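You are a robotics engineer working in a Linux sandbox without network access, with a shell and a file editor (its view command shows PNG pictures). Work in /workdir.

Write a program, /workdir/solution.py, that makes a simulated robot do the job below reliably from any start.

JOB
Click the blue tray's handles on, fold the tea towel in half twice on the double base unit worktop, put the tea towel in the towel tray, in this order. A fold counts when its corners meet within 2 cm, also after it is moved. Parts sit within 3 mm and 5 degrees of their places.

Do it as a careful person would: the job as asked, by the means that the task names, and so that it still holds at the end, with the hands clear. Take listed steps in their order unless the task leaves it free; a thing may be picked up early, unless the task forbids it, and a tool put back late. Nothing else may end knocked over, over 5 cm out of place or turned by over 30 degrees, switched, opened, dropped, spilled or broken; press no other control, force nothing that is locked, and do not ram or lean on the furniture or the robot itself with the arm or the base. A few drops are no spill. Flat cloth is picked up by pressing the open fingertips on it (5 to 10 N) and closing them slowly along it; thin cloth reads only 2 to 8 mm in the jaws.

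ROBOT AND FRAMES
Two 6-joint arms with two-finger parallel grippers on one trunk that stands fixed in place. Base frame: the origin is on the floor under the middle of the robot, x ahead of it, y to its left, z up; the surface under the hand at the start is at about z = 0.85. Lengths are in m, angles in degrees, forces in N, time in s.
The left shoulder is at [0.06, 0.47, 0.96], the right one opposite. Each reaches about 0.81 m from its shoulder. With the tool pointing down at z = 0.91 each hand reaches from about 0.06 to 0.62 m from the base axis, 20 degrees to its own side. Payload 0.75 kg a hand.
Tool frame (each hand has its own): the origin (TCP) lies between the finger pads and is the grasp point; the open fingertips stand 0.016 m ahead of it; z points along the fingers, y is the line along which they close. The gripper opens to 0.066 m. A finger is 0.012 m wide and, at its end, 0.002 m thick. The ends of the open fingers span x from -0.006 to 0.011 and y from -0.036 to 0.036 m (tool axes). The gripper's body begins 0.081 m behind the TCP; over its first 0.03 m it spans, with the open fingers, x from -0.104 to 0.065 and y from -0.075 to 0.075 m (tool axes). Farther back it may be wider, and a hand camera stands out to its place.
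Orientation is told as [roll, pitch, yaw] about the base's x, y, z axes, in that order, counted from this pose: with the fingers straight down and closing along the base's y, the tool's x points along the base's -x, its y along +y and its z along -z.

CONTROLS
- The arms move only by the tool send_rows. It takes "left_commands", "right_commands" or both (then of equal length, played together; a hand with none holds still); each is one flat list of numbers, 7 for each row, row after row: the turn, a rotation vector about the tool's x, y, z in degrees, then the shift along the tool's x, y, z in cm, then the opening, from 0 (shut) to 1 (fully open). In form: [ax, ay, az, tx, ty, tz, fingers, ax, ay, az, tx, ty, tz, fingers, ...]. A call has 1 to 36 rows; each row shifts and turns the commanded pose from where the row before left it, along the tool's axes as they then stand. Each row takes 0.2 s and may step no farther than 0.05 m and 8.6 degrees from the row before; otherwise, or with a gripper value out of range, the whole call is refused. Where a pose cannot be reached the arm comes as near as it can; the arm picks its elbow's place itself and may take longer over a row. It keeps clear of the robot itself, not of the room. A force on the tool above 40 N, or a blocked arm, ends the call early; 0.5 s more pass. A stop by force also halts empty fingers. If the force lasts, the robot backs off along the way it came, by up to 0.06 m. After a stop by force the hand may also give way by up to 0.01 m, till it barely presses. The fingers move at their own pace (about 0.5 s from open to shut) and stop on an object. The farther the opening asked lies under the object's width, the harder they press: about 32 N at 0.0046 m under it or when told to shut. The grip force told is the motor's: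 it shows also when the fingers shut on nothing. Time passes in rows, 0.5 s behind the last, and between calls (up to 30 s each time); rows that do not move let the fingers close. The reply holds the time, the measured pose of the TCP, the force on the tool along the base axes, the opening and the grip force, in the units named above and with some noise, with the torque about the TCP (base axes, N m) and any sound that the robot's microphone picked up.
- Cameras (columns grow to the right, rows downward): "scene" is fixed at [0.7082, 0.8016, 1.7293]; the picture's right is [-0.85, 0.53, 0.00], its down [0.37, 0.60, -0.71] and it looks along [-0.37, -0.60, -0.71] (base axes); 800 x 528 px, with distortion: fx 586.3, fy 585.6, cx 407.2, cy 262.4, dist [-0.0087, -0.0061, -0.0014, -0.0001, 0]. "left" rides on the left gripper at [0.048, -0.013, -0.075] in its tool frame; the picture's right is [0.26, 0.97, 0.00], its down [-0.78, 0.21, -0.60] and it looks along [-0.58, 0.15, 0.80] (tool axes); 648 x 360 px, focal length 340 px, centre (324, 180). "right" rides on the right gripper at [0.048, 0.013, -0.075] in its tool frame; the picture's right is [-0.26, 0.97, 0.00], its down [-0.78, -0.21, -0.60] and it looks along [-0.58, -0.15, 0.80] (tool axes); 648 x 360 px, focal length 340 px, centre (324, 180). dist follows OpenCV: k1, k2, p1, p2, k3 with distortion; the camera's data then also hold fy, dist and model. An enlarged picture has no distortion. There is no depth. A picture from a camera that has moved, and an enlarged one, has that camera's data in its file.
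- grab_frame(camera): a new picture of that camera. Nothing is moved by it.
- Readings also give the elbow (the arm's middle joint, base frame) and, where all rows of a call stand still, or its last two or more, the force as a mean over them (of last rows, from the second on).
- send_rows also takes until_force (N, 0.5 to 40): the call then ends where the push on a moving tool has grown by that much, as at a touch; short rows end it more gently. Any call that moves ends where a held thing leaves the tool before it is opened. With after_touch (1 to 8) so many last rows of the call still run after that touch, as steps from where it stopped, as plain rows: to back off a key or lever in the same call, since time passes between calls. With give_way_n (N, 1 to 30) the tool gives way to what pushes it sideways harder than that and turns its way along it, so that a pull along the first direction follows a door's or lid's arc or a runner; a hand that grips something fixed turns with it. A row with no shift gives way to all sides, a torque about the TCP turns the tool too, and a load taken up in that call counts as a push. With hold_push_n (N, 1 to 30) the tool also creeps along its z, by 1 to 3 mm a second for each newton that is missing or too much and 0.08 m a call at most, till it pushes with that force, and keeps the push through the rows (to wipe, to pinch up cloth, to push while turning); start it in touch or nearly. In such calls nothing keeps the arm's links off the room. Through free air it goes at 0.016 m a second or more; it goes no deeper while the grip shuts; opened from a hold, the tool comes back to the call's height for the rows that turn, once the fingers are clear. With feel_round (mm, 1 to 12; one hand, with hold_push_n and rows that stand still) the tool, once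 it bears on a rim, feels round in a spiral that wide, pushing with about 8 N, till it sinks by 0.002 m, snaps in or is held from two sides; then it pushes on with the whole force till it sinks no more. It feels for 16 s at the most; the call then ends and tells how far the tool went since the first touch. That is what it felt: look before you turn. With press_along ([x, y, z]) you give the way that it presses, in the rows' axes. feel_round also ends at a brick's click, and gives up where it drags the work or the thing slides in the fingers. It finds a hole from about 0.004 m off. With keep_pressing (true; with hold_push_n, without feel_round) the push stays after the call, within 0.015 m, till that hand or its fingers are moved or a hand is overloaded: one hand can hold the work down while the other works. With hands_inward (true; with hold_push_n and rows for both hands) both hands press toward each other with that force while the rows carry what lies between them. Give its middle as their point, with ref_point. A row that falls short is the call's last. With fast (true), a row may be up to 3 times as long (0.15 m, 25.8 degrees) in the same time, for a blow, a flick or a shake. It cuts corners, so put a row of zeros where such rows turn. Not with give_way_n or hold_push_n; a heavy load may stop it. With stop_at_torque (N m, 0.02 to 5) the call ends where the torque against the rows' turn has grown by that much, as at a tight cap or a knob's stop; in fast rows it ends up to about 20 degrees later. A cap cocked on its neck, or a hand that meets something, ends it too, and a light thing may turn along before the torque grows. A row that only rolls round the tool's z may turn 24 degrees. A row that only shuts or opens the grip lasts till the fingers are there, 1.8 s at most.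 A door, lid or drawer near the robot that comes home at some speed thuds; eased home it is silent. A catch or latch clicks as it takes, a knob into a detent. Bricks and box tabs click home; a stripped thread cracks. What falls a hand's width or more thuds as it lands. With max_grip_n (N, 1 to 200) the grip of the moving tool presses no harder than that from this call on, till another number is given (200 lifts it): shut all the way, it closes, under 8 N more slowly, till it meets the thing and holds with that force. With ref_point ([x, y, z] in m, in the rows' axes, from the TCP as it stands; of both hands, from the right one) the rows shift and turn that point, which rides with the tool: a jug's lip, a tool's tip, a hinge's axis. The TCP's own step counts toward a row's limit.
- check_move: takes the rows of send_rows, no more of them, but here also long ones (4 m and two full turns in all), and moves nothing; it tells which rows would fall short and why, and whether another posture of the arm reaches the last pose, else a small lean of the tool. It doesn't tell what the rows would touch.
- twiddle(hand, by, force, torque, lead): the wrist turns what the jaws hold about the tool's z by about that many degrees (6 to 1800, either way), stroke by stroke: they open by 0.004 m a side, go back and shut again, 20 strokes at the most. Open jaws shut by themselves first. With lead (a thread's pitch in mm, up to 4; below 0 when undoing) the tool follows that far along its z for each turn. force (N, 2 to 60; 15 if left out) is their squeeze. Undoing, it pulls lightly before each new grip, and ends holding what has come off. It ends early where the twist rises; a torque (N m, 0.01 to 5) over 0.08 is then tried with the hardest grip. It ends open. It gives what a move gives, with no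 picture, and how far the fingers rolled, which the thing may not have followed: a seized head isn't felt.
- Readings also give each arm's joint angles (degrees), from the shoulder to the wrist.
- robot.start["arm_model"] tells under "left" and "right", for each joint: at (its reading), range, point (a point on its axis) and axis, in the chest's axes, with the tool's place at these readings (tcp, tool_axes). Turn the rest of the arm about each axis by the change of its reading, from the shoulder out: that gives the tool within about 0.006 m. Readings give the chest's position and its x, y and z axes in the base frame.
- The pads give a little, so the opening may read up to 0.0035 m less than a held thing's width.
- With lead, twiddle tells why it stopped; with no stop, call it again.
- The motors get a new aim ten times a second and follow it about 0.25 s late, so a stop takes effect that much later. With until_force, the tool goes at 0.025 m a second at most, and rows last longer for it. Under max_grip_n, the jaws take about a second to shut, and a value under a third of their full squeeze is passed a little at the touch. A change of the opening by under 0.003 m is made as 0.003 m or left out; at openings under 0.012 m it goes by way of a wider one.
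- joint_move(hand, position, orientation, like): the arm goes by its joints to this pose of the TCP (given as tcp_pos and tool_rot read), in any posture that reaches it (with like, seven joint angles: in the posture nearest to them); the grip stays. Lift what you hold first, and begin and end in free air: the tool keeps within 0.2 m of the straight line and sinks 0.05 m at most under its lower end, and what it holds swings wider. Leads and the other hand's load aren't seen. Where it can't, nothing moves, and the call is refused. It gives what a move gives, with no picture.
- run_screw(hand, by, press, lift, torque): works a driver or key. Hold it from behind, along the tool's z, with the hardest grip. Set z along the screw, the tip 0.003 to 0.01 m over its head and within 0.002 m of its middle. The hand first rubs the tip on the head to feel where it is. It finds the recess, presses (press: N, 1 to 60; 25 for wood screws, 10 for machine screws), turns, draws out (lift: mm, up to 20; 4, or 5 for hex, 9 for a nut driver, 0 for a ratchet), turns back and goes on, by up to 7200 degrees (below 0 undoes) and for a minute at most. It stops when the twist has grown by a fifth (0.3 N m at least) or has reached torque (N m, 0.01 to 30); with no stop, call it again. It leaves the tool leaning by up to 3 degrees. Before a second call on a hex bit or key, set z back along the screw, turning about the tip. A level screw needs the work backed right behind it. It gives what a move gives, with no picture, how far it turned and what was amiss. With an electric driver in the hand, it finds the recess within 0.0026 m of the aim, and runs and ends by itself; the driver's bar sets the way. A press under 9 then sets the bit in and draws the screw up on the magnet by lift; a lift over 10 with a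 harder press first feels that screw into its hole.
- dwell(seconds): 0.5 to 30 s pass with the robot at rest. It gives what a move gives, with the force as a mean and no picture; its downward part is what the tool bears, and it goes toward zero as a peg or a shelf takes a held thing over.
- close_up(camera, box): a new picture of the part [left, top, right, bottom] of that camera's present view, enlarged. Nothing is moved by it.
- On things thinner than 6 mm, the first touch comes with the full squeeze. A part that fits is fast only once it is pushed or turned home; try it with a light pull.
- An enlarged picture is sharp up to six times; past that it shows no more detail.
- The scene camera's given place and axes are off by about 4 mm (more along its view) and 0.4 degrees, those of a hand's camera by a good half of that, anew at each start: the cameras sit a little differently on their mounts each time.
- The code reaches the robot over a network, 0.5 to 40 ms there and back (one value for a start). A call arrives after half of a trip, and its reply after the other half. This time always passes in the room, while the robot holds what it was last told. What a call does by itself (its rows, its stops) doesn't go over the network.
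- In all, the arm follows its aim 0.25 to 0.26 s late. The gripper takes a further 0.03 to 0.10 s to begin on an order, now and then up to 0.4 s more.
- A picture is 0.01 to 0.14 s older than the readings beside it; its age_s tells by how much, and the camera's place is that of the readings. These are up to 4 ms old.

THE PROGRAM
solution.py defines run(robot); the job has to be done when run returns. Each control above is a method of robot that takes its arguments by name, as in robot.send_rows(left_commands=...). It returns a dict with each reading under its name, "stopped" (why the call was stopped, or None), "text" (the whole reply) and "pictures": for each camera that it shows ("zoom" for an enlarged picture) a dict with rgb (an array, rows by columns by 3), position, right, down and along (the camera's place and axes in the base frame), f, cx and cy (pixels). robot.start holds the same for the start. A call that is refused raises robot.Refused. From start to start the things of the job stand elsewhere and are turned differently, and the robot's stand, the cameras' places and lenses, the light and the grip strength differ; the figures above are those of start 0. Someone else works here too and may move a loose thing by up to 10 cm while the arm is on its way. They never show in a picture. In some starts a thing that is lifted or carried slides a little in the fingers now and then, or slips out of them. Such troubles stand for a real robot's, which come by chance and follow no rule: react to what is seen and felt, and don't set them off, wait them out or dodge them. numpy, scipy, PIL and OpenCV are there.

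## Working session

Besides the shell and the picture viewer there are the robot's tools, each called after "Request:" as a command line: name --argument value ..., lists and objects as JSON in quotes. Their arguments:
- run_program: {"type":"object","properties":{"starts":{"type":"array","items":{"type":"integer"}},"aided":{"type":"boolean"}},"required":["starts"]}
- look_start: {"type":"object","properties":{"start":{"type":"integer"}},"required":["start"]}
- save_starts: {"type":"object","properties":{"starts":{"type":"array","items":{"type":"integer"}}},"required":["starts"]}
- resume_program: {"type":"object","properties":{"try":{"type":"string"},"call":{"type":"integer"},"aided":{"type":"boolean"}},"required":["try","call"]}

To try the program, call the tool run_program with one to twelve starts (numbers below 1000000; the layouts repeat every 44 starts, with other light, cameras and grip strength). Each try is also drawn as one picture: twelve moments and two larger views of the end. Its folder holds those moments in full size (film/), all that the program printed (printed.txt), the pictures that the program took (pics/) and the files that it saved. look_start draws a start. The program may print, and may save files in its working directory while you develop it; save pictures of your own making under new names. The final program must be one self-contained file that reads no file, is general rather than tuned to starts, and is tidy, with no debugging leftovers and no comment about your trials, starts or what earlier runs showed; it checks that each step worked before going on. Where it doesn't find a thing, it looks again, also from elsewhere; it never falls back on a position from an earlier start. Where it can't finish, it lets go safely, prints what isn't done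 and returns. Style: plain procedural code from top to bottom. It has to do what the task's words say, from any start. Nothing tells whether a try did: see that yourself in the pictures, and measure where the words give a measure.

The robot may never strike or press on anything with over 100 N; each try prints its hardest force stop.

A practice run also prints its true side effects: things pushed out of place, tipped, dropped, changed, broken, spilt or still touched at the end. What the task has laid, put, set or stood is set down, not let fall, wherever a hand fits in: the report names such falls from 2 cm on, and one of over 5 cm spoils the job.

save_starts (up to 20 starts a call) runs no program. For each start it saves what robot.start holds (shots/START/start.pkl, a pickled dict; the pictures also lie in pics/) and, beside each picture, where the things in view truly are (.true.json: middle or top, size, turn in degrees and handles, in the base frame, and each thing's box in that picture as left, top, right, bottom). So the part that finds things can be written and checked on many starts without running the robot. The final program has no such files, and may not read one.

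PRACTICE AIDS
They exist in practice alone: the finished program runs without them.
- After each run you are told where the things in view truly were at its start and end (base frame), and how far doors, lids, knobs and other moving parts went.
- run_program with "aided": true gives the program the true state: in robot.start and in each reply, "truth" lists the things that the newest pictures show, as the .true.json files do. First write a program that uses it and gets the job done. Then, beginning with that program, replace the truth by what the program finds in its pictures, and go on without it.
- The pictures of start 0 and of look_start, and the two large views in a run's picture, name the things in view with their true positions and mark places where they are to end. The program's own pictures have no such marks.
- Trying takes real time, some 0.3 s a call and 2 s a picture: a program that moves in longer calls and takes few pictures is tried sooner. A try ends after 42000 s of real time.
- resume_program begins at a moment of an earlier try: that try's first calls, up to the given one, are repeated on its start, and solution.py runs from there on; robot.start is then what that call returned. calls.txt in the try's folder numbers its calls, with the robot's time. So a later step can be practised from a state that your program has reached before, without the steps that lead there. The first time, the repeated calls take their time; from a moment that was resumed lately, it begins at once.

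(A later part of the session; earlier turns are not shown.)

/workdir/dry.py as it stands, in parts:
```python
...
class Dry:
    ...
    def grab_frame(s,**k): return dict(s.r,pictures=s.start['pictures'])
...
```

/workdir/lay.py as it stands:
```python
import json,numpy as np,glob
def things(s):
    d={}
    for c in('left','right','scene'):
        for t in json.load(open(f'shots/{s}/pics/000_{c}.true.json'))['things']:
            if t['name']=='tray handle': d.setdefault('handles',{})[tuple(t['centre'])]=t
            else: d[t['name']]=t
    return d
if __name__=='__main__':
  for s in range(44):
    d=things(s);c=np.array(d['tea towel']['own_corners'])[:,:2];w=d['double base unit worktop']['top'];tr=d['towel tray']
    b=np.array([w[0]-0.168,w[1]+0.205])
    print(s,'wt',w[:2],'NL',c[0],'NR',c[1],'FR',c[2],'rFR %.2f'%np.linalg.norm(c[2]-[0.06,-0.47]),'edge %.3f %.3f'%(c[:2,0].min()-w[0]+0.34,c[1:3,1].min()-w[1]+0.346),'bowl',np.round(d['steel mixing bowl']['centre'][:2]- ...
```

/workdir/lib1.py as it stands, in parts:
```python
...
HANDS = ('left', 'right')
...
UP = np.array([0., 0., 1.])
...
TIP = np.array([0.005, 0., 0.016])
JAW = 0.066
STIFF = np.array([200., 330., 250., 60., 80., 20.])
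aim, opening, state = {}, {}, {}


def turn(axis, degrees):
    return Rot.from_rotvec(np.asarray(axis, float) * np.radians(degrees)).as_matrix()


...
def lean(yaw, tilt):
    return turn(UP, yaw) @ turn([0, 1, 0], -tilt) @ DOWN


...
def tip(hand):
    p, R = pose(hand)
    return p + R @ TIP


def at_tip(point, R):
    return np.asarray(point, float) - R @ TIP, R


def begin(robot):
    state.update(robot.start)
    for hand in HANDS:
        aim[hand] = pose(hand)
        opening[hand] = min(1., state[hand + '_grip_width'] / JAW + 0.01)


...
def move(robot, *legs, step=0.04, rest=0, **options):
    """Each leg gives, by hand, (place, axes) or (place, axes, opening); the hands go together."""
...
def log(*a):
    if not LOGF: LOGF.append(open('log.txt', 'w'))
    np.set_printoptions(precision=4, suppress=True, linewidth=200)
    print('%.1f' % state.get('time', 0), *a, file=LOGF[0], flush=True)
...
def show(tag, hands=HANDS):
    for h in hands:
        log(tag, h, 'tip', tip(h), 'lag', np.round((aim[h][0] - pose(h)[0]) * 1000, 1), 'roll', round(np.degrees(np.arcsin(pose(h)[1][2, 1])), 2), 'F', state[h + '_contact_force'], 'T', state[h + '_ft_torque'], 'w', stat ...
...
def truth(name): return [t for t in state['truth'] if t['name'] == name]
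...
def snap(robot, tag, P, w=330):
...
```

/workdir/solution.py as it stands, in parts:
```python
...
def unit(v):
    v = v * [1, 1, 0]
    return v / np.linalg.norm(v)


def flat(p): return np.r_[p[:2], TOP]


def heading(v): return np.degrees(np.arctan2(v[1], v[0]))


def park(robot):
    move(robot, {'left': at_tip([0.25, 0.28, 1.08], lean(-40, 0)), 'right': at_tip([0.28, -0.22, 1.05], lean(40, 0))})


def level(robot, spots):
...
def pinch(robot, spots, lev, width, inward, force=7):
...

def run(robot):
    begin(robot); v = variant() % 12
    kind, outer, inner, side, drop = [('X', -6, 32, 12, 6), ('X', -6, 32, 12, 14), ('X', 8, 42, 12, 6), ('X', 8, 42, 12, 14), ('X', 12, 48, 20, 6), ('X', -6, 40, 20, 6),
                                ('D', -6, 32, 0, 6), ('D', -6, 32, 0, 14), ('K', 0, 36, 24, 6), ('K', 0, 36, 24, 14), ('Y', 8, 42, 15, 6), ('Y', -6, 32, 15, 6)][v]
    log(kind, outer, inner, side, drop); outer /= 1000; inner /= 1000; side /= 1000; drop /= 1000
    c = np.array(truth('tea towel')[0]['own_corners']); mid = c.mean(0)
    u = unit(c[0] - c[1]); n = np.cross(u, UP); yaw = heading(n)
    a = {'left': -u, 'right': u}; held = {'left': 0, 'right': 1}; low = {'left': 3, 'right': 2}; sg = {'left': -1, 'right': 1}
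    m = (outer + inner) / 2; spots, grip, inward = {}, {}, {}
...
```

View /workdir/v/a.jpg

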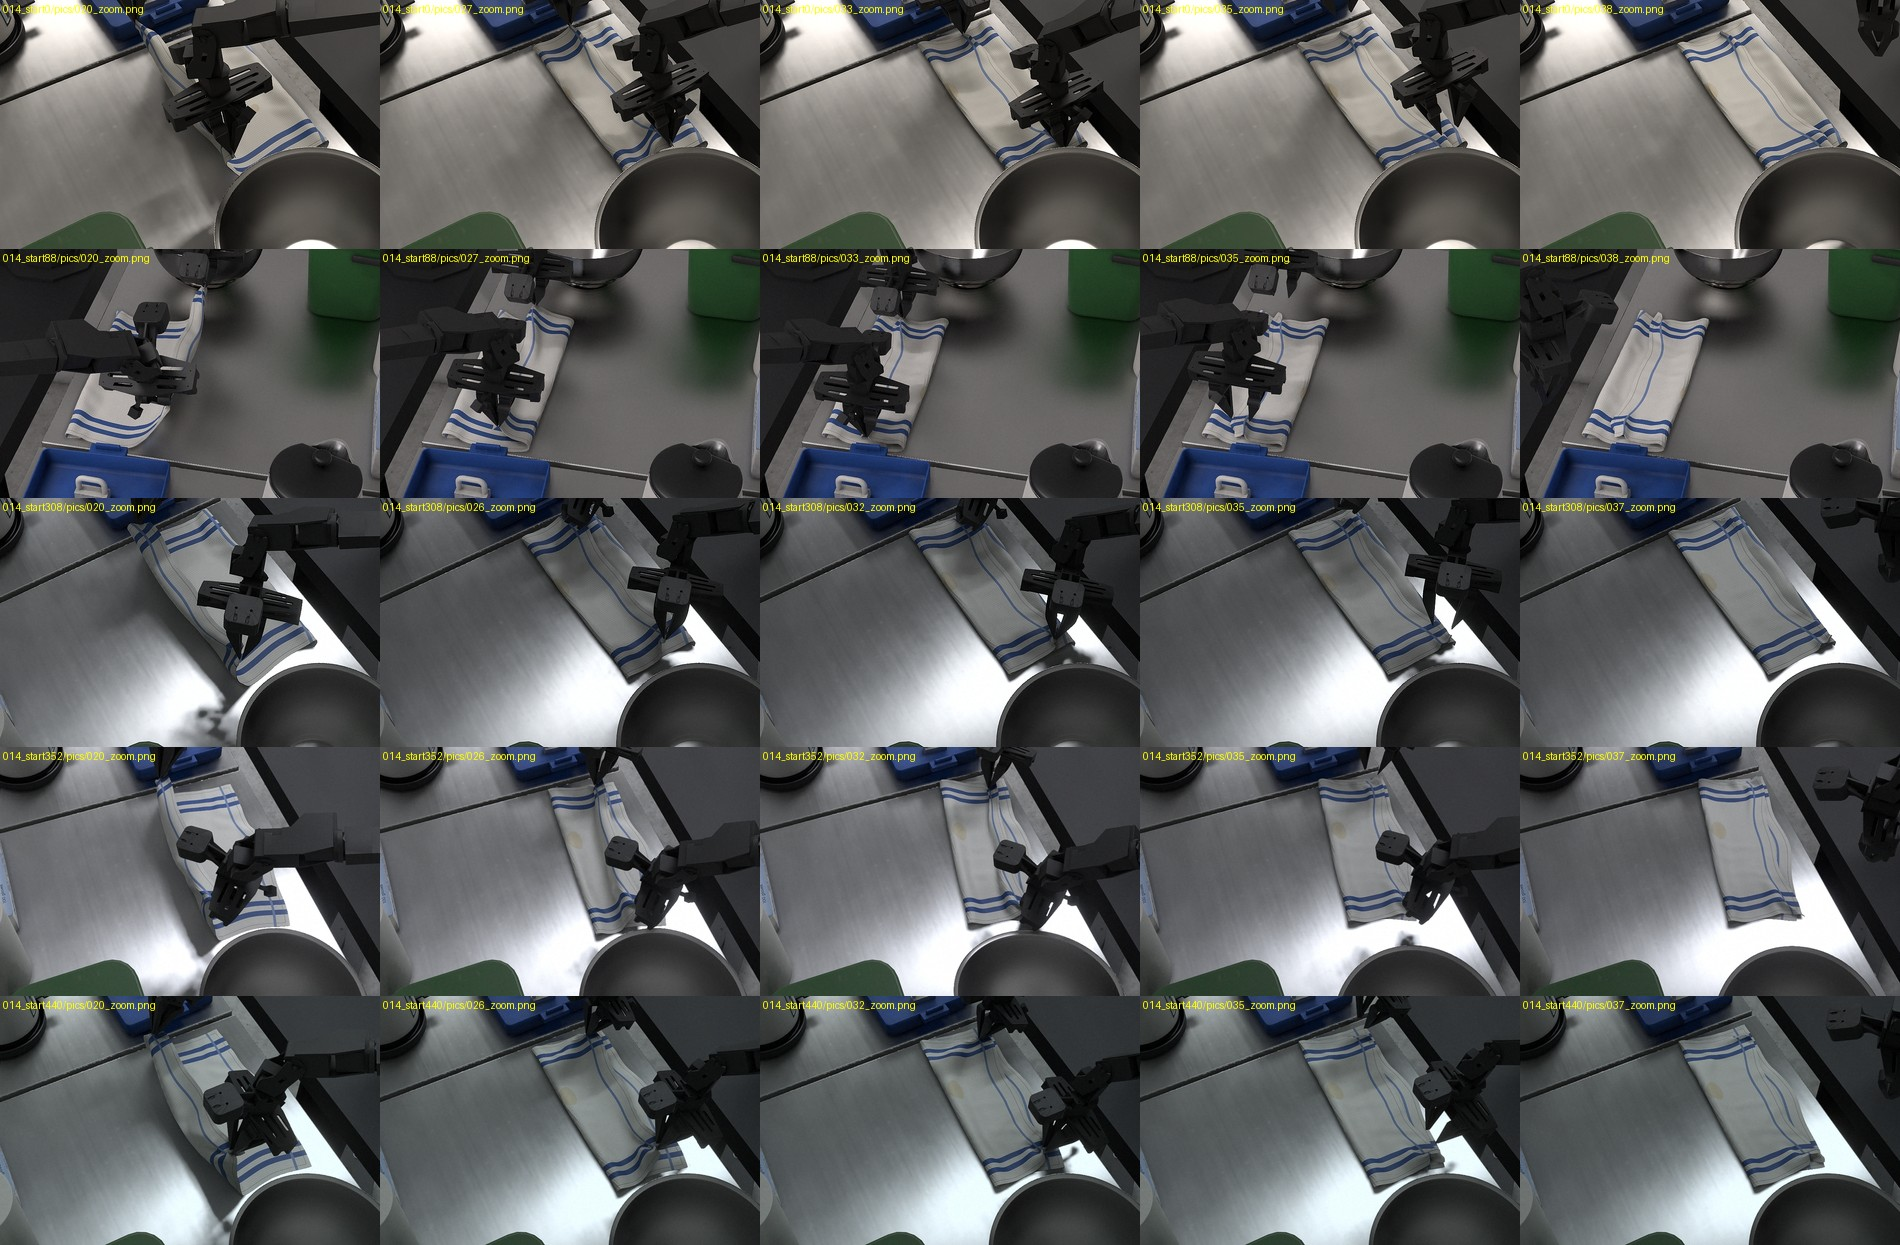

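```bash
cd /workdir && python3 - <<'E'
s=open('exp.py').read()
head=s[:s.index('def run(robot)')]
open('exph.py','w').write(head)
E
cat > exp.py <<'E'

def best_line(c):
    g, e = flat(c[0] + c[3]) - flat(c[1] + c[2]), flat(c[2] + c[3]) - flat(c[0] + c[1])
    k = np.cross(g, UP)[:2]
    t = np.r_[np.linalg.eigh(np.outer(k, k) + np.outer(e[:2], e[:2]))[1][:, 0], 0]
    return t * np.sign(t @ g)


def lay(robot, T, offs, start, d, length, roll, tag):
    """Hang the cloth over start, then draw it along d onto the top."""
    axis = np.cross(UP, d)
    def leg(x, z, r): return {h: at_tip(flat(start) + offs[h] + x * d + z * UP, turn(axis, r) @ T[h][1]) for h in T}
    move(robot, {h: at_tip(tip(h) + 0.04 * UP, T[h][1]) for h in T}, {h: at_tip(tip(h) + 0.6 * length * UP, T[h][1]) for h in T}, leg(-0.02, length + 0.02, 0), step=0.03, rest=2); show('up' + tag, list(T)); snap(robot, 'up' + tag, start + 0.08 * UP)
    move(robot, leg(0.0, length - 0.008, roll * .15), leg(0.025, length - 0.03, roll * .3), leg(length - 0.035, 0.035, roll), leg(length + 0.0, 0.016, roll), step=0.025); show('down' + tag, list(T)); snap(robot, 'down' + tag, start)
    move(robot, {h: (*aim[h], 0.35) for h in T}, {h: (aim[h][0] + 0.002 * UP, aim[h][1], 0.35) for h in T}, {h: (aim[h][0] - 0.06 * aim[h][1][:, 2], aim[h][1]) for h in T}, {h: (aim[h][0] - 0.06 * aim[h][1][:, 2] + 0.05 * UP, aim[h][1]) for h in T}, step=0.025)


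def run(robot):
    begin(robot); st = int(re.search(r'start(\d+)', os.getcwd()).group(1)); v = st // 44 % 8
    roll, w2, at2, kind = [(35, 44, 0.0, 'C'), (35, 44, 0.025, 'E'), (35, 44, 0.0, 'E'), (35, 44, 0.025, 'C'), (0, 44, 0.0, 'C'), (0, 44, 0.025, 'E'), (35, 56, 0.0, 'K'), (35, 56, 0.025, 'K')][v]
    log(roll, w2, at2, kind)
    c = np.array(truth('tea towel')[0]['own_corners']); mid = flat(c.mean(0))
    u = best_line(c); n = np.cross(u, UP); yaw = heading(n); sg = {'left': 1, 'right': -1}
    far = np.linalg.norm((mid - 0.13 * u - [0.06, -0.47, 0])[:2])
    spots = {'left': (mid + 0.13 * u, lean(yaw - 90, -10)), 'right': (mid - 0.13 * u, lean(yaw + 90, 28 if far < 0.62 else 36))}
    move(robot, {h: at_tip(P + 0.16 * UP, R) for h, (P, R) in spots.items()})
    move(robot, {'left': at_tip(mid + 0.135 * u + 0.125 * UP, lean(yaw - 75, -10)), 'right': at_tip(mid - 0.215 * u + 0.125 * UP, turn(UP, -15) @ spots['right'][1])}, rest=2)
    show('look')
    for h in HANDS: robot.grab_frame(camera=h)
    move(robot, {h: at_tip(P + 0.10 * UP, R) for h, (P, R) in spots.items()})
    lev = level(robot, spots)
    c = snap(robot, 'probed', mid); mid = flat(c.mean(0)); u = best_line(c); n = np.cross(u, UP)
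    spots = {h: (mid + 0.13 * u * sg[h], spots[h][1]) for h in HANDS}
    T, at = pinch(robot, spots, lev, 0.04, {h: 0 * u for h in HANDS})
    c1 = snap(robot, 'pinched', mid)
    log('RES press err', {h: np.round((at[h] - mid) @ n * 1000, 1) for h in HANDS}, 'drawn', np.round((c1 - c) @ n * 1000))
    start = mid + 0.035 * n - 0.012 * u
    lay(robot, T, {h: 0.128 * u * sg[h] for h in HANDS}, start, -n, 0.152, roll, '1')
    park(robot)
    c = snap(robot, 'FOLD1', mid); B = np.array([n, u, UP])
    log('RES fold1 L', np.round(B @ (c[0] - c[3]) * 1000), 'R', np.round(B @ (c[1] - c[2]) * 1000))
    u = unit(c[0] + c[3] - c[1] - c[2]); n = np.cross(u, UP); yaw = heading(n); h = 'left'
    P = flat(c.mean(0)) - (0.074 - at2) * n
    spots = {h: (P, lean(yaw, 15))}
    move(robot, {h: at_tip(P + 0.12 * UP - 0.06 * n, spots[h][1])}, rest=1); show('look2', [h]); robot.grab_frame(camera=h)
    lev = level(robot, spots)
    c = snap(robot, 'probed2', mid); u = unit(c[0] + c[3] - c[1] - c[2]); n = np.cross(u, UP); P = flat(c.mean(0)) - (0.074 - at2) * n
    T, at = pinch(robot, {h: (P, lean(heading(n), 15))}, lev, w2 / 1000, {h: 0 * u})
    c1 = snap(robot, 'pinched2', P)
    log('RES press err', np.round((at[h] - P) @ u * 1000, 1), 'drawn', np.round((c1 - c) @ u * 1000))
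    start = P - 0.11 * u; start[1] = max(start[1], 0.03)
    T = {h: (T[h][0], T[h][1])}
    lay(robot, T, {h: 0 * u}, start, u, 0.182, roll, '2')
    park(robot)
    c = snap(robot, 'FOLD2', start + 0.09 * u, 250); B = np.array([n, u, UP])
    log('RES fold2', np.round((c - c.mean(0)) @ B.T * 1000).astype(int).tolist(), 'max %.0f' % (1000 * np.linalg.norm(c[:, None] - c, axis=2).max()))
    h = 'right'; C = flat(c.mean(0))
    if kind == 'C':
        d = unit(u - n); o, i = ((c - C) @ d).min() - 0.007, ((c - C) @ d).max() + 0.032; P = C + d * (o + i) / 2; R = lean(yaw + 45, 35); L = 0.21
    elif kind == 'K':
        d = unit(u - n); o, i = 0, 0.046; P = C + d * 0.045; R = lean(yaw + 135, -5) if 0 else lean(yaw + 45, 35); L = 0.19
    else:
        d = -n; o, i = ((c - C) @ d).min() - 0.007, ((c - C) @ d).max() + 0.035; P = C + d * (o + i) / 2 + 0.065 * u; R = lean(yaw + 90, 42); L = 0.125
    move(robot, {h: at_tip(P + 0.10 * UP, R)}, rest=1); robot.grab_frame(camera=h)
    lev = level(robot, {h: (P + 0.045 * d, R)})
    T, at = pinch(robot, {h: (P, R)}, lev, min(i - o, 0.064), {h: 0 * u})
    snap(robot, 'pinched3', P, 250)
    lay(robot, T, {h: 0 * u}, P + (L - 0.03) * d - 0.04 * u, -d, L, 0, '3')
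    park(robot)
    c = snap(robot, 'MOVED', P, 250)
    log('RES moved', np.round((c - c.mean(0)) @ B.T * 1000).astype(int).tolist(), 'max %.0f' % (1000 * np.linalg.norm(c[:, None] - c, axis=2).max()))
E
cat lib1.py exph.py exp.py > solution.py; python3 dry.py 0 47 95 143 190 253 290 348 2>&1 | grep -vE "call (1[4-9]|[2-9].) " | awk '{k=$1 $2 $3 $4; if(k!=p)print; p=k}'
```

```text
-- 0
UNREACHABLE call 11 left row 7 [0.514 0.212 1.037] None
UNREACHABLE call 11 right row 7 [ 0.512 -0.039  1.038] None
calls 38 t 64.39999999999999
-- 47
UNREACHABLE call 11 right row 6 [ 0.515 -0.03   1.014] None
UNREACHABLE call 12 right row 0 [ 0.519 -0.031  1.024] None
calls 38 t 64.19999999999999
-- 95
UNREACHABLE call 1 left row 12 [0.472 0.135 1.025] None
UNREACHABLE call 2 left row 0 [0.472 0.137 1.013] None
UNREACHABLE call 11 left row 5 [0.498 0.13  0.991] None
UNREACHABLE call 12 left row 0 [0.517 0.123 1.023] None
UNREACHABLE call 12 right row 11 [ 0.359 -0.137  0.88 ] None
UNREACHABLE call 13 right row 0 [ 0.359 -0.137  0.88 ] None
calls 38 t 63.199999999999996
-- 143
UNREACHABLE call 1 left row 11 [0.517 0.211 1.03 ] None
UNREACHABLE call 1 right row 13 [ 0.557 -0.089  1.026] None
UNREACHABLE call 2 left row 0 [0.538 0.17  1.013] None
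UNREACHABLE call 3 left row 0 [0.538 0.172 0.982] None
UNREACHABLE call 6 left row 1 [0.537 0.169 0.864] None
UNREACHABLE call 11 left row 3 [0.535 0.169 0.943] None
UNREACHABLE call 11 right row 5 [ 0.583 -0.093  0.988] None
UNREACHABLE call 12 left row 0 [0.583 0.158 1.023] None
UNREACHABLE call 12 right row 0 [ 0.602 -0.095  1.024] None
calls 38 t 65.6
-- 190
UNREACHABLE call 11 right row 6 [0.488 0.004 1.014] None
UNREACHABLE call 12 right row 0 [0.492 0.003 1.024] None
calls 38 t 64.39999999999999
-- 253
UNREACHABLE call 1 left row 9 [0.513 0.201 1.027] None
UNREACHABLE call 1 right row 12 [ 0.565 -0.135  1.026] None
UNREACHABLE call 2 left row 0 [0.549 0.121 1.013] None
UNREACHABLE call 3 left row 0 [0.549 0.123 0.982] None
UNREACHABLE call 4 left row 0 [0.548 0.119 0.935] None
UNREACHABLE call 5 left row 0 [0.547 0.119 0.873] None
UNREACHABLE call 6 left row 0 [0.548 0.119 0.865] None
UNREACHABLE call 7 left row 0 [0.548 0.119 0.895] None
UNREACHABLE call 8 left row 0 [0.548 0.12  0.897] None
UNREACHABLE call 9 left row 0 [0.548 0.119 0.863] None
UNREACHABLE call 10 left row 0 [0.548 0.119 0.854] None
UNREACHABLE call 11 left row 0 [0.548 0.119 0.874] None
UNREACHABLE call 11 right row 5 [ 0.592 -0.14   0.99 ] None
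UNREACHABLE call 12 left row 0 [0.594 0.109 1.023] None
UNREACHABLE call 12 right row 0 [ 0.611 -0.142  1.024] None
UNREACHABLE call 13 left row 6 [0.434 0.087 0.99 ] None
calls 38 t 63.199999999999996
-- 290
UNREACHABLE call 11 left row 7 [0.463 0.144 1.037] None
calls 38 t 63.19999999999998
-- 348
UNREACHABLE call 1 left row 10 [0.498 0.181 1.039] None
UNREACHABLE call 2 left row 0 [0.517 0.13  1.013] None
UNREACHABLE call 3 left row 0 [0.518 0.132 0.982] None
UNREACHABLE call 4 left row 0 [0.516 0.128 0.935] None
UNREACHABLE call 6 left row 1 [0.516 0.129 0.864] None
UNREACHABLE call 8 left row 0 [0.516 0.128 0.896] None
UNREACHABLE call 11 left row 2 [0.514 0.129 0.917] None
UNREACHABLE call 11 right row 7 [ 0.572 -0.137  1.038] None
UNREACHABLE call 12 left row 0 [0.561 0.114 1.023] None
calls 38 t 63.999999999999986
```

```bash
cd /workdir && python3 - <<'E'
s=open('lib1.py').read()
s=s.replace('''def begin(robot):''','''def stretch(hand, point, R):
    """How far the wrist is from its shoulder with the fingertips at this point."""
    return np.linalg.norm(point - 0.216 * R[:, 2] - SHOULDER[hand])


def reaching(hand, point, R):
    """The pose with the fingertips at the point, leaning outward as far as the arm's length asks."""
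    axis = unit(np.cross(point - SHOULDER[hand], UP))
    for degrees in range(60):
        leaning = turn(axis, degrees) @ R
        if stretch(hand, point, leaning) < REACH:
            break
    return at_tip(point, leaning)


def upright(hand, point, yaw, least):
    """The axes with level jaws and the least tilt that reaches the point."""
    return next((lean(yaw, t) for t in range(least, 50) if stretch(hand, point + 0.03 * UP, lean(yaw, t)) < REACH), lean(yaw, 50))


def begin(robot):''').replace("JAW = 0.066\n","JAW = 0.066\nSHOULDER = {'left': np.array([0.06, 0.47, 0.96]), 'right': np.array([0.06, -0.47, 0.96])}\nREACH = 0.578\n")
open('lib1.py','w').write(s)
s=open('exp.py').read()
s=s.replace("def leg(x, z, r): return {h: at_tip(flat","def leg(x, z, r): return {h: reaching(h, flat")
s=s.replace("{h: at_tip(tip(h) + 0.04 * UP, T[h][1]) for h in T}, {h: at_tip(tip(h) + 0.6 * length * UP, T[h][1]) for h in T}","{h: reaching(h, tip(h) + 0.04 * UP, T[h][1]) for h in T}, {h: reaching(h, tip(h) + 0.6 * length * UP, T[h][1]) for h in T}")
s=s.replace("leg(length - 0.035, 0.035, roll)","leg(length / 2, length / 2 - 0.003, roll * .65), leg(length - 0.035, 0.035, roll)")
s=s.replace("""    far = np.linalg.norm((mid - 0.13 * u - [0.06, -0.47, 0])[:2])
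    spots = {'left': (mid + 0.13 * u, lean(yaw - 90, -10)), 'right': (mid - 0.13 * u, lean(yaw + 90, 28 if far < 0.62 else 36))}
    move(robot, {h: at_tip(P + 0.16 * UP, R) for h, (P, R) in spots.items()})
    move(robot, {'left': at_tip(mid + 0.135 * u + 0.125 * UP, lean(yaw - 75, -10)), 'right': at_tip(mid - 0.215 * u + 0.125 * UP, turn(UP, -15) @ spots['right'][1])}, rest=2)""",
"""    spots = {h: (mid + 0.12 * u * sg[h], upright(h, mid + 0.12 * u * sg[h], yaw - 90 * sg[h], -10)) for h in HANDS}
    move(robot, {h: reaching(h, P + 0.16 * UP, R) for h, (P, R) in spots.items()})
    move(robot, {h: reaching(h, mid + sg[h] * (0.16 + 0.2 * max(0, -sg[h] * R[:, 2] @ u)) * u + 0.135 * UP, turn(UP, 15 * sg[h]) @ R) for h, (P, R) in spots.items()}, rest=2)""")
s=s.replace("move(robot, {h: at_tip(P + 0.10 * UP, R) for h, (P, R) in spots.items()})","move(robot, {h: reaching(h, P + 0.135 * UP, R) for h, (P, R) in spots.items()}, {h: reaching(h, P + 0.08 * UP, R) for h, (P, R) in spots.items()})")
s=s.replace("mid + 0.13 * u * sg[h]","mid + 0.12 * u * sg[h]").replace("0.128 * u","0.119 * u")
s=s.replace("spots = {h: (P, lean(yaw, 15))}","spots = {h: (P, upright(h, P, yaw, 10))}").replace("(P, lean(heading(n), 15))","(P, spots[h][1])").replace("move(robot, {h: at_tip(P + 0.12 * UP - 0.06 * n, spots[h][1])}","move(robot, {h: reaching(h, P + 0.12 * UP - 0.06 * n, spots[h][1])}")
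s=s.replace("R = lean(yaw + 45, 35); L = 0.21","R = upright(h, P + .04 * d, yaw + 45, 10); L = 0.21").replace("R = lean(yaw + 135, -5) if 0 else lean(yaw + 45, 35)","R = upright(h, P + .04 * d, yaw + 45, 10)").replace("R = lean(yaw + 90, 42)","R = upright(h, P, yaw + 90, 10)").replace("move(robot, {h: at_tip(P + 0.10 * UP, R)}, rest=1)","move(robot, {h: reaching(h, P + 0.10 * UP, R)}, rest=1)")
open('exp.py','w').write(s)
E
cat lib1.py exph.py exp.py > solution.py; python3 dry.py 0 47 95 143 190 253 290 348 2>&1 | grep -vE "call (1[4-9]|[2-9].) " | awk '{k=$1 $2 $3 $4; if(k!=p)print; p=k}'
```

```text
-- 0
calls 38 t 64.6
-- 47
calls 38 t 66.0
-- 95
calls 38 t 63.6
-- 143
calls 38 t 66.99999999999999
-- 190
calls 38 t 64.6
-- 253
calls 38 t 66.6
-- 290
calls 38 t 63.399999999999984
-- 348
calls 38 t 64.39999999999998
```

Request:
run_program --starts '[0,47,95,143,190,253,290,348]' --aided true

```text
start 0: the program ran to its end; ended at 80 s after 60 calls; force stops 0; side effects: none; picture: runs/015_start0/film.png
truly, at the start (base frame, m): towel tray middle [0.385, -0.274, 0.876], turned -87.0 degrees; tray handle middle [0.372, -0.219, 0.877], turned -91.0 degrees; tray handle middle [0.377, -0.309, 0.877], turned -83.0 degrees; tea towel middle [0.467, 0.098, 0.851], its own corners [[0.305, 0.292, 0.855], [0.31, -0.071, 0.854], [0.611, -0.084, 0.852], [0.606, 0.28, 0.851]], 100% lying open; double base unit worktop top [0.598, 0.235, 0.85], turned -90.0 degrees; cloth tray top [0.385, -0.274, 0.854], turned -87.0 degrees; kettle switch middle [0.6, -0.319, 0.888], turned to 0.0 degrees (shut 0.0, open 14.0); mug middle [0.59, -0.49, 0.897], turned -120.0 degrees; kettle lid middle [0.709, -0.303, 1.065], turned to -0.0 degrees (shut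 0.0, open 82.0); electric kettle middle [0.699, -0.33, 0.964], turned -110.0 degrees; kettle base middle [0.71, -0.3, 0.861], turned -110.0 degrees; tumbler middle [0.62, -0.65, 0.896], turned -90.0 degrees
truly, at the end (base frame, m): towel tray middle [0.385, -0.274, 0.876], turned -87.0 degrees; tray handle middle [0.372, -0.219, 0.877], turned -91.0 degrees; tray handle middle [0.377, -0.309, 0.877], turned -83.0 degrees; tea towel middle [0.4, 0.064, 0.86], its own corners [[0.441, -0.008, 0.851], [0.472, -0.008, 0.851], [0.483, -0.031, 0.851], [0.451, 0.015, 0.851]], 28% lying open; double base unit worktop top [0.598, 0.235, 0.85], turned -90.0 degrees; cloth tray top [0.385, -0.274, 0.854], turned -87.0 degrees; steel mixing bowl middle [0.425, 0.449, 0.912], turned -100.0 degrees; kettle switch middle [0.6, -0.319, 0.888], turned to 0.0 degrees (shut 0.0, open 14.0); kettle lid middle [0.709, -0.303, 1.065], turned to -0.0 degrees (shut 0.0, open 82.0); mug middle [0.59, -0.49, 0.897], turned -120.0 degrees; electric kettle middle [0.699, -0.33, 0.964], turned -110.0 degrees
truly, parts that move: kettle switch turns from 0 (shut) to 14 (open) degrees: 0 at the start, 0 to 0 on the way, 0 at the end; kettle lid turns from 0 (shut) to 82 (open) degrees: -0 at the start, -0 to -0 on the way, -0 at the end; food waste caddy lid turns from 0 (shut) to 108 (open) degrees: -0 at the start, -0 to -0 on the way, -0 at the end; food waste caddy handle turns from -94 (shut) to 94 (open) degrees: -94 at the start, -94 to -94 on the way, -94 at the end

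start 47: the program ran to its end; ended at 75 s after 60 calls; force stops 0; side effects: none; picture: runs/015_start47/film.png
truly, at the start (base frame, m): towel tray middle [0.404, -0.266, 0.876], turned -91.0 degrees; tray handle middle [0.395, -0.211, 0.877], turned -95.0 degrees; tray handle middle [0.393, -0.301, 0.877], turned -87.0 degrees; tea towel middle [0.469, 0.101, 0.851], its own corners [[0.287, 0.276, 0.855], [0.333, -0.085, 0.854], [0.632, -0.064, 0.852], [0.587, 0.297, 0.851]], 100% lying open; double base unit worktop top [0.598, 0.235, 0.85], turned -90.0 degrees; cloth tray top [0.404, -0.266, 0.854], turned -91.0 degrees; kettle switch middle [0.6, -0.319, 0.888], turned to 0.0 degrees (shut 0.0, open 14.0); mug middle [0.59, -0.49, 0.897], turned -120.0 degrees; electric kettle middle [0.699, -0.33, 0.964], turned -110.0 degrees; kettle base middle [0.71, -0.3, 0.861], turned -110.0 degrees; top drawer middle [0.528, -0.425, 0.726], slid to 0.0 (shut 0.0, open 0.565); steel mixing bowl middle [0.43, 0.44, 0.912], turned -90.0 degrees
truly, at the end (base frame, m): towel tray middle [0.404, -0.266, 0.876], turned -91.0 degrees; tray handle middle [0.395, -0.211, 0.877], turned -95.0 degrees; tray handle middle [0.393, -0.301, 0.877], turned -87.0 degrees; tea towel middle [0.445, 0.095, 0.859], its own corners [[0.501, 0.052, 0.851], [0.463, -0.009, 0.851], [0.514, -0.02, 0.853], [0.469, 0.032, 0.853]], 29% lying open; double base unit worktop top [0.598, 0.235, 0.85], turned -90.0 degrees; cloth tray top [0.404, -0.266, 0.854], turned -91.0 degrees; steel mixing bowl middle [0.425, 0.458, 0.912], turned -97.0 degrees; kettle switch middle [0.6, -0.319, 0.888], turned to 0.0 degrees (shut 0.0, open 14.0); kettle lid middle [0.709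, -0.304, 1.065], turned to -0.0 degrees (shut 0.0, open 82.0); mug middle [0.59, -0.49, 0.897], turned -120.0 degrees; electric kettle middle [0.699, -0.33, 0.964], turned -110.0 degrees
truly, parts that move: kettle switch turns from 0 (shut) to 14 (open) degrees: 0 at the start, 0 to 0 on the way, 0 at the end; top drawer slides from 0 (shut) to 565 (open) mm: 0 at the start, 0 to 0 on the way, 0 at the end; food waste caddy lid turns from 0 (shut) to 108 (open) degrees: -0 at the start, -0 to -0 on the way, -0 at the end; food waste caddy handle turns from -94 (shut) to 94 (open) degrees: -94 at the start, -94 to -94 on the way, -94 at the end; right double base unit door turns from 0 (shut) to 108 (open) degrees: 0 at the start, 0 to 0 on the way, 0 at the end; kettle lid turns from 0 (shut) to 82 (open) degrees: -0 at the start, -0 to -0 on the way, -0 at the end

start 95: the program ran to its end; ended at 74 s after 60 calls; force stops 0; side effects: none; picture: runs/015_start95/film.png
truly, at the start (base frame, m): towel tray middle [0.45, -0.37, 0.876], turned -90.0 degrees; tray handle middle [0.44, -0.315, 0.877], turned -94.0 degrees; tray handle middle [0.44, -0.405, 0.877], turned -86.0 degrees; tea towel middle [0.487, 0.007, 0.851], its own corners [[0.314, 0.191, 0.855], [0.341, -0.171, 0.854], [0.641, -0.166, 0.852], [0.615, 0.197, 0.851]], 100% lying open; double base unit worktop top [0.648, 0.135, 0.85], turned -90.0 degrees; cloth tray top [0.45, -0.37, 0.854], turned -90.0 degrees; steel mixing bowl middle [0.48, 0.34, 0.912], turned -90.0 degrees; kettle switch middle [0.65, -0.419, 0.888], turned to 0.0 degrees (shut 0.0, open 14.0); kettle lid middle [0.759, -0.404, 1.065], turned to -0.0 degrees (shut 0.0, open 82.0); mug middle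 [0.64, -0.59, 0.897], turned -120.0 degrees; electric kettle middle [0.749, -0.43, 0.964], turned -110.0 degrees; food waste caddy lid middle [0.779, 0.33, 1.045], turned to -0.0 degrees (shut 0.0, open 108.0); food waste caddy middle [0.78, 0.33, 0.944], turned -90.0 degrees
truly, at the end (base frame, m): towel tray middle [0.45, -0.37, 0.876], turned -90.0 degrees; tray handle middle [0.44, -0.315, 0.877], turned -94.0 degrees; tray handle middle [0.44, -0.405, 0.877], turned -86.0 degrees; tea towel middle [0.446, 0.092, 0.867], its own corners [[0.464, 0.017, 0.86], [0.424, 0.037, 0.853], [0.408, -0.019, 0.854], [0.462, 0.07, 0.862]], 17% lying open; double base unit worktop top [0.648, 0.135, 0.85], turned -90.0 degrees; cloth tray top [0.45, -0.37, 0.854], turned -90.0 degrees; steel mixing bowl middle [0.514, 0.377, 0.912], turned -100.0 degrees; kettle switch middle [0.65, -0.419, 0.888], turned to 0.0 degrees (shut 0.0, open 14.0)
truly, parts that move: kettle switch turns from 0 (shut) to 14 (open) degrees: 0 at the start, 0 to 0 on the way, 0 at the end; kettle lid turns from 0 (shut) to 82 (open) degrees: -0 at the start, -0 to -0 on the way, -0 at the end; food waste caddy lid turns from 0 (shut) to 108 (open) degrees: -0 at the start, -0 to -0 on the way, -0 at the end; food waste caddy handle turns from -94 (shut) to 94 (open) degrees: -94 at the start, -94 to -94 on the way, -94 at the end

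start 143: the program ran to its end; ended at 84 s after 60 calls; force stops 0; side effects: none; picture: runs/015_start143/film.png
truly, at the start (base frame, m): towel tray middle [0.437, -0.336, 0.876], turned -83.0 degrees; tray handle middle [0.42, -0.283, 0.877], turned -87.0 degrees; tray handle middle [0.432, -0.372, 0.877], turned -79.0 degrees; tea towel middle [0.556, 0.041, 0.851], its own corners [[0.379, 0.221, 0.855], [0.414, -0.141, 0.854], [0.715, -0.128, 0.852], [0.678, 0.233, 0.851]], 100% lying open; double base unit worktop top [0.648, 0.185, 0.85], turned -90.0 degrees; cloth tray top [0.437, -0.336, 0.854], turned -83.0 degrees; kettle switch middle [0.65, -0.369, 0.888], turned to 0.0 degrees (shut 0.0, open 14.0); steel mixing bowl middle [0.48, 0.39, 0.912], turned -90.0 degrees
truly, at the end (base frame, m): towel tray middle [0.437, -0.337, 0.876], turned -83.0 degrees; tray handle middle [0.42, -0.283, 0.877], turned -87.0 degrees; tray handle middle [0.432, -0.373, 0.877], turned -79.0 degrees; tea towel middle [0.482, -0.034, 0.863], its own corners [[0.422, -0.043, 0.877], [0.374, -0.061, 0.851], [0.443, -0.009, 0.851], [0.498, 0.124, 0.857]], 32% lying open; double base unit worktop top [0.648, 0.185, 0.85], turned -90.0 degrees; cloth tray top [0.437, -0.337, 0.854], turned -83.0 degrees; steel mixing bowl middle [0.48, 0.39, 0.912], turned -90.0 degrees; kettle switch middle [0.65, -0.369, 0.888], turned to 0.0 degrees (shut 0.0, open 14.0)
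truly, parts that move: kettle switch turns from 0 (shut) to 14 (open) degrees: 0 at the start, 0 to 0 on the way, 0 at the end; food waste caddy lid turns from 0 (shut) to 108 (open) degrees: -0 at the start, -0 to -0 on the way, -0 at the end; kettle lid turns from 0 (shut) to 82 (open) degrees: -0 at the start, -0 to -0 on the way, -0 at the end; food waste caddy handle turns from -94 (shut) to 94 (open) degrees: -94 at the start, -94 to -94 on the way, -94 at the end; top drawer slides from 0 (shut) to 565 (open) mm: 0 at the start, 0 to 0 on the way, 0 at the end

start 190: the program ran to its end; ended at 73 s after 60 calls; force stops 0; side effects: none; picture: runs/015_start190/film.png
truly, at the start (base frame, m): towel tray middle [0.42, -0.204, 0.876], turned 93.0 degrees; tray handle middle [0.432, -0.259, 0.877], turned 89.0 degrees; tray handle middle [0.428, -0.169, 0.877], turned 97.0 degrees; tea towel middle [0.45, 0.138, 0.851], its own corners [[0.278, 0.323, 0.855], [0.303, -0.04, 0.854], [0.603, -0.036, 0.852], [0.579, 0.327, 0.851]], 100% lying open; double base unit worktop top [0.598, 0.285, 0.85], turned -90.0 degrees; cloth tray top [0.42, -0.204, 0.854], turned 93.0 degrees; kettle switch middle [0.6, -0.269, 0.888], turned to 0.0 degrees (shut 0.0, open 14.0); mug middle [0.59, -0.44, 0.897], turned -120.0 degrees; kettle lid middle [0.709, -0.254, 1.065], turned to -0.0 degrees (shut 0.0, open 82.0); electric kettle middle [0.699, -0.28, 0.964], turned -110.0 degrees; kettle base middle [0.71, -0.25, 0.861], turned -110.0 degrees; tumbler middle [0.62, -0.6, 0.896], turned -90.0 degrees
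truly, at the end (base frame, m): towel tray middle [0.42, -0.204, 0.876], turned 93.0 degrees; tray handle middle [0.432, -0.259, 0.877], turned 89.0 degrees; tray handle middle [0.428, -0.169, 0.877], turned 97.0 degrees; tea towel middle [0.377, 0.05, 0.862], its own corners [[0.461, -0.041, 0.852], [0.45, -0.02, 0.856], [0.46, -0.036, 0.86], [0.361, 0.027, 0.852]], 25% lying open; double base unit worktop top [0.598, 0.285, 0.85], turned -90.0 degrees; cloth tray top [0.42, -0.204, 0.854], turned 93.0 degrees; steel mixing bowl middle [0.43, 0.49, 0.912], turned -90.0 degrees; kettle switch middle [0.6, -0.269, 0.888], turned to 0.0 degrees (shut 0.0, open 14.0); mug middle [0.59, -0.44, 0.897], turned -120.0 degrees; kettle lid middle [0.709, -0.254, 1.065], turned to -0.0 degrees (shut 0.0, open 82.0); electric kettle middle [0.699, -0.28, 0.964], turned -110.0 degrees
truly, parts that move: kettle switch turns from 0 (shut) to 14 (open) degrees: 0 at the start, 0 to 0 on the way, 0 at the end; kettle lid turns from 0 (shut) to 82 (open) degrees: -0 at the start, -0 to -0 on the way, -0 at the end; food waste caddy lid turns from 0 (shut) to 108 (open) degrees: -0 at the start, -0 to -0 on the way, -0 at the end; food waste caddy handle turns from -94 (shut) to 94 (open) degrees: -94 at the start, -94 to -94 on the way, -94 at the end

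start 253: the program ran to its end; ended at 74 s after 60 calls; force stops 0; side effects: mixing bowl was pushed out of place; picture: runs/015_start253/film.png
truly, at the start (base frame, m): towel tray middle [0.447, -0.378, 0.876], turned -93.0 degrees; tray handle middle [0.44, -0.322, 0.877], turned -97.0 degrees; tray handle middle [0.435, -0.412, 0.877], turned -89.0 degrees; tea towel middle [0.566, -0.008, 0.851], its own corners [[0.39, 0.173, 0.855], [0.422, -0.189, 0.854], [0.723, -0.178, 0.852], [0.691, 0.184, 0.851]], 100% lying open; double base unit worktop top [0.648, 0.135, 0.85], turned -90.0 degrees; cloth tray top [0.447, -0.378, 0.854], turned -93.0 degrees; steel mixing bowl middle [0.48, 0.34, 0.912], turned -90.0 degrees; kettle switch middle [0.65, -0.419, 0.888], turned to 0.0 degrees (shut 0.0, open 14.0)
truly, at the end (base frame, m): towel tray middle [0.447, -0.378, 0.876], turned -93.0 degrees; tray handle middle [0.44, -0.322, 0.877], turned -97.0 degrees; tray handle middle [0.435, -0.412, 0.877], turned -89.0 degrees; tea towel middle [0.497, 0.13, 0.856], its own corners [[0.58, 0.033, 0.853], [0.554, 0.044, 0.853], [0.579, 0.039, 0.856], [0.587, 0.073, 0.856]], 30% lying open; double base unit worktop top [0.648, 0.135, 0.85], turned -90.0 degrees; cloth tray top [0.447, -0.378, 0.854], turned -93.0 degrees; steel mixing bowl middle [0.501, 0.389, 0.912], turned -104.0 degrees; kitchen roll middle [0.9, 0.1, 0.965], turned -90.0 degrees; food waste caddy middle [0.78, 0.33, 0.944], turned -90.0 degrees; food waste caddy lid middle [0.779, 0.33, 1.045], turned to -0.0 degrees (shut 0.0, open 108.0); box of nitrile gloves middle [0.91, -0.08, 0.883], turned -90.0 degrees; food waste caddy handle middle [0.874, 0.33, 1.003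], turned to -94.0 degrees (shut -94.0, open 94.0)
truly, parts that move: kettle switch turns from 0 (shut) to 14 (open) degrees: 0 at the start, 0 to 0 on the way, 0 at the end; food waste caddy lid turns from 0 (shut) to 108 (open) degrees: -0 at the start, -0 to -0 on the way, -0 at the end; kettle lid turns from 0 (shut) to 82 (open) degrees: -0 at the start, -0 to -0 on the way, -0 at the end; food waste caddy handle turns from -94 (shut) to 94 (open) degrees: -94 at the start, -94 to -94 on the way, -94 at the end

start 290: the program ran to its end; ended at 75 s after 60 calls; force stops 0; side effects: none; picture: runs/015_start290/film.png
truly, at the start (base frame, m): towel tray middle [0.402, -0.327, 0.876], turned -88.0 degrees; tray handle middle [0.391, -0.272, 0.877], turned -92.0 degrees; tray handle middle [0.393, -0.362, 0.877], turned -84.0 degrees; tea towel middle [0.425, 0.027, 0.851], its own corners [[0.249, 0.208, 0.855], [0.281, -0.154, 0.854], [0.582, -0.143, 0.852], [0.55, 0.219, 0.851]], 100% lying open; double base unit worktop top [0.598, 0.185, 0.85], turned -90.0 degrees; cloth tray top [0.402, -0.327, 0.854], turned -88.0 degrees; steel mixing bowl middle [0.43, 0.39, 0.912], turned -90.0 degrees; food waste caddy lid middle [0.729, 0.38, 1.045], turned to -0.0 degrees (shut 0.0, open 108.0); food waste caddy middle [0.73, 0.38, 0.944], turned -90.0 degrees; food waste caddy handle middle [0.824, 0.38, 1.003], turned to -94.0 degrees (shut -94.0, open 94.0); kettle switch middle [0.6, -0.369, 0.888], turned to 0.0 degrees (shut 0.0, open 14.0)
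truly, at the end (base frame, m): towel tray middle [0.402, -0.327, 0.876], turned -88.0 degrees; tray handle middle [0.391, -0.272, 0.877], turned -92.0 degrees; tray handle middle [0.393, -0.362, 0.877], turned -84.0 degrees; tea towel middle [0.28, 0.08, 0.858], its own corners [[0.24, 0.073, 0.849], [0.248, 0.095, 0.858], [0.232, 0.048, 0.776], [0.221, 0.05, 0.762]], 20% lying open; double base unit worktop top [0.598, 0.185, 0.85], turned -90.0 degrees; cloth tray top [0.402, -0.327, 0.854], turned -88.0 degrees; steel mixing bowl middle [0.432, 0.384, 0.912], turned -99.0 degrees; kettle switch middle [0.6, -0.369, 0.888], turned to 0.0 degrees (shut 0.0, open 14.0); kettle lid middle [0.709, -0.354, 1.065], turned to -0.0 degrees (shut 0.0, open 82.0)
truly, parts that move: food waste caddy lid turns from 0 (shut) to 108 (open) degrees: -0 at the start, -0 to -0 on the way, -0 at the end; food waste caddy handle turns from -94 (shut) to 94 (open) degrees: -94 at the start, -94 to -94 on the way, -94 at the end; kettle switch turns from 0 (shut) to 14 (open) degrees: 0 at the start, 0 to 0 on the way, 0 at the end; kettle lid turns from 0 (shut) to 82 (open) degrees: -0 at the start, -0 to -0 on the way, -0 at the end; right double base unit door turns from 0 (shut) to 108 (open) degrees: 0 at the start, 0 to 0 on the way, 0 at the end

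start 348: the program ran to its end; ended at 73 s after 60 calls; force stops 0; side effects: mixing bowl was pushed out of place; picture: runs/015_start348/film.png
truly, at the start (base frame, m): towel tray middle [0.429, -0.411, 0.876], turned -89.0 degrees; tray handle middle [0.418, -0.356, 0.877], turned -93.0 degrees; tray handle middle [0.42, -0.446, 0.877], turned -85.0 degrees; tea towel middle [0.526, 0.0, 0.851], its own corners [[0.362, 0.192, 0.855], [0.371, -0.171, 0.854], [0.672, -0.18, 0.852], [0.662, 0.183, 0.851]], 100% lying open; double base unit worktop top [0.648, 0.135, 0.85], turned -90.0 degrees; cloth tray top [0.429, -0.411, 0.854], turned -89.0 degrees; kettle switch middle [0.65, -0.419, 0.888], turned to 0.0 degrees (shut 0.0, open 14.0); mug middle [0.64, -0.59, 0.897], turned -120.0 degrees; steel mixing bowl middle [0.48, 0.34, 0.912], turned -90.0 degrees; kettle lid middle [0.759, -0.403, 1.065], turned to -0.0 degrees (shut 0.0, open 82.0); electric kettle middle [0.749, -0.43, 0.964], turned -110.0 degrees
truly, at the end (base frame, m): towel tray middle [0.429, -0.411, 0.876], turned -89.0 degrees; tray handle middle [0.418, -0.356, 0.877], turned -93.0 degrees; tray handle middle [0.42, -0.446, 0.877], turned -85.0 degrees; tea towel middle [0.481, 0.104, 0.861], its own corners [[0.571, 0.064, 0.857], [0.521, 0.044, 0.851], [0.543, 0.037, 0.853], [0.556, 0.121, 0.86]], 24% lying open; double base unit worktop top [0.648, 0.135, 0.85], turned -90.0 degrees; cloth tray top [0.429, -0.411, 0.854], turned -89.0 degrees; steel mixing bowl middle [0.56, 0.439, 0.912], turned -130.0 degrees
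truly, parts that move: kettle switch turns from 0 (shut) to 14 (open) degrees: 0 at the start, 0 to 0 on the way, 0 at the end; kettle lid turns from 0 (shut) to 82 (open) degrees: -0 at the start, -0 to -0 on the way, -0 at the end; food waste caddy lid turns from 0 (shut) to 108 (open) degrees: -0 at the start, -0 to -0 on the way, -0 at the end; food waste caddy handle turns from -94 (shut) to 94 (open) degrees: -94 at the start, -94 to -94 on the way, -94 at the end; right double base unit door turns from 0 (shut) to 108 (open) degrees: 0 at the start, 0 to 0 on the way, 0 at the end; left double base unit door turns from 0 (shut) to 108 (open) degrees: 0 at the start, 0 to 0 on the way, 0 at the end
```

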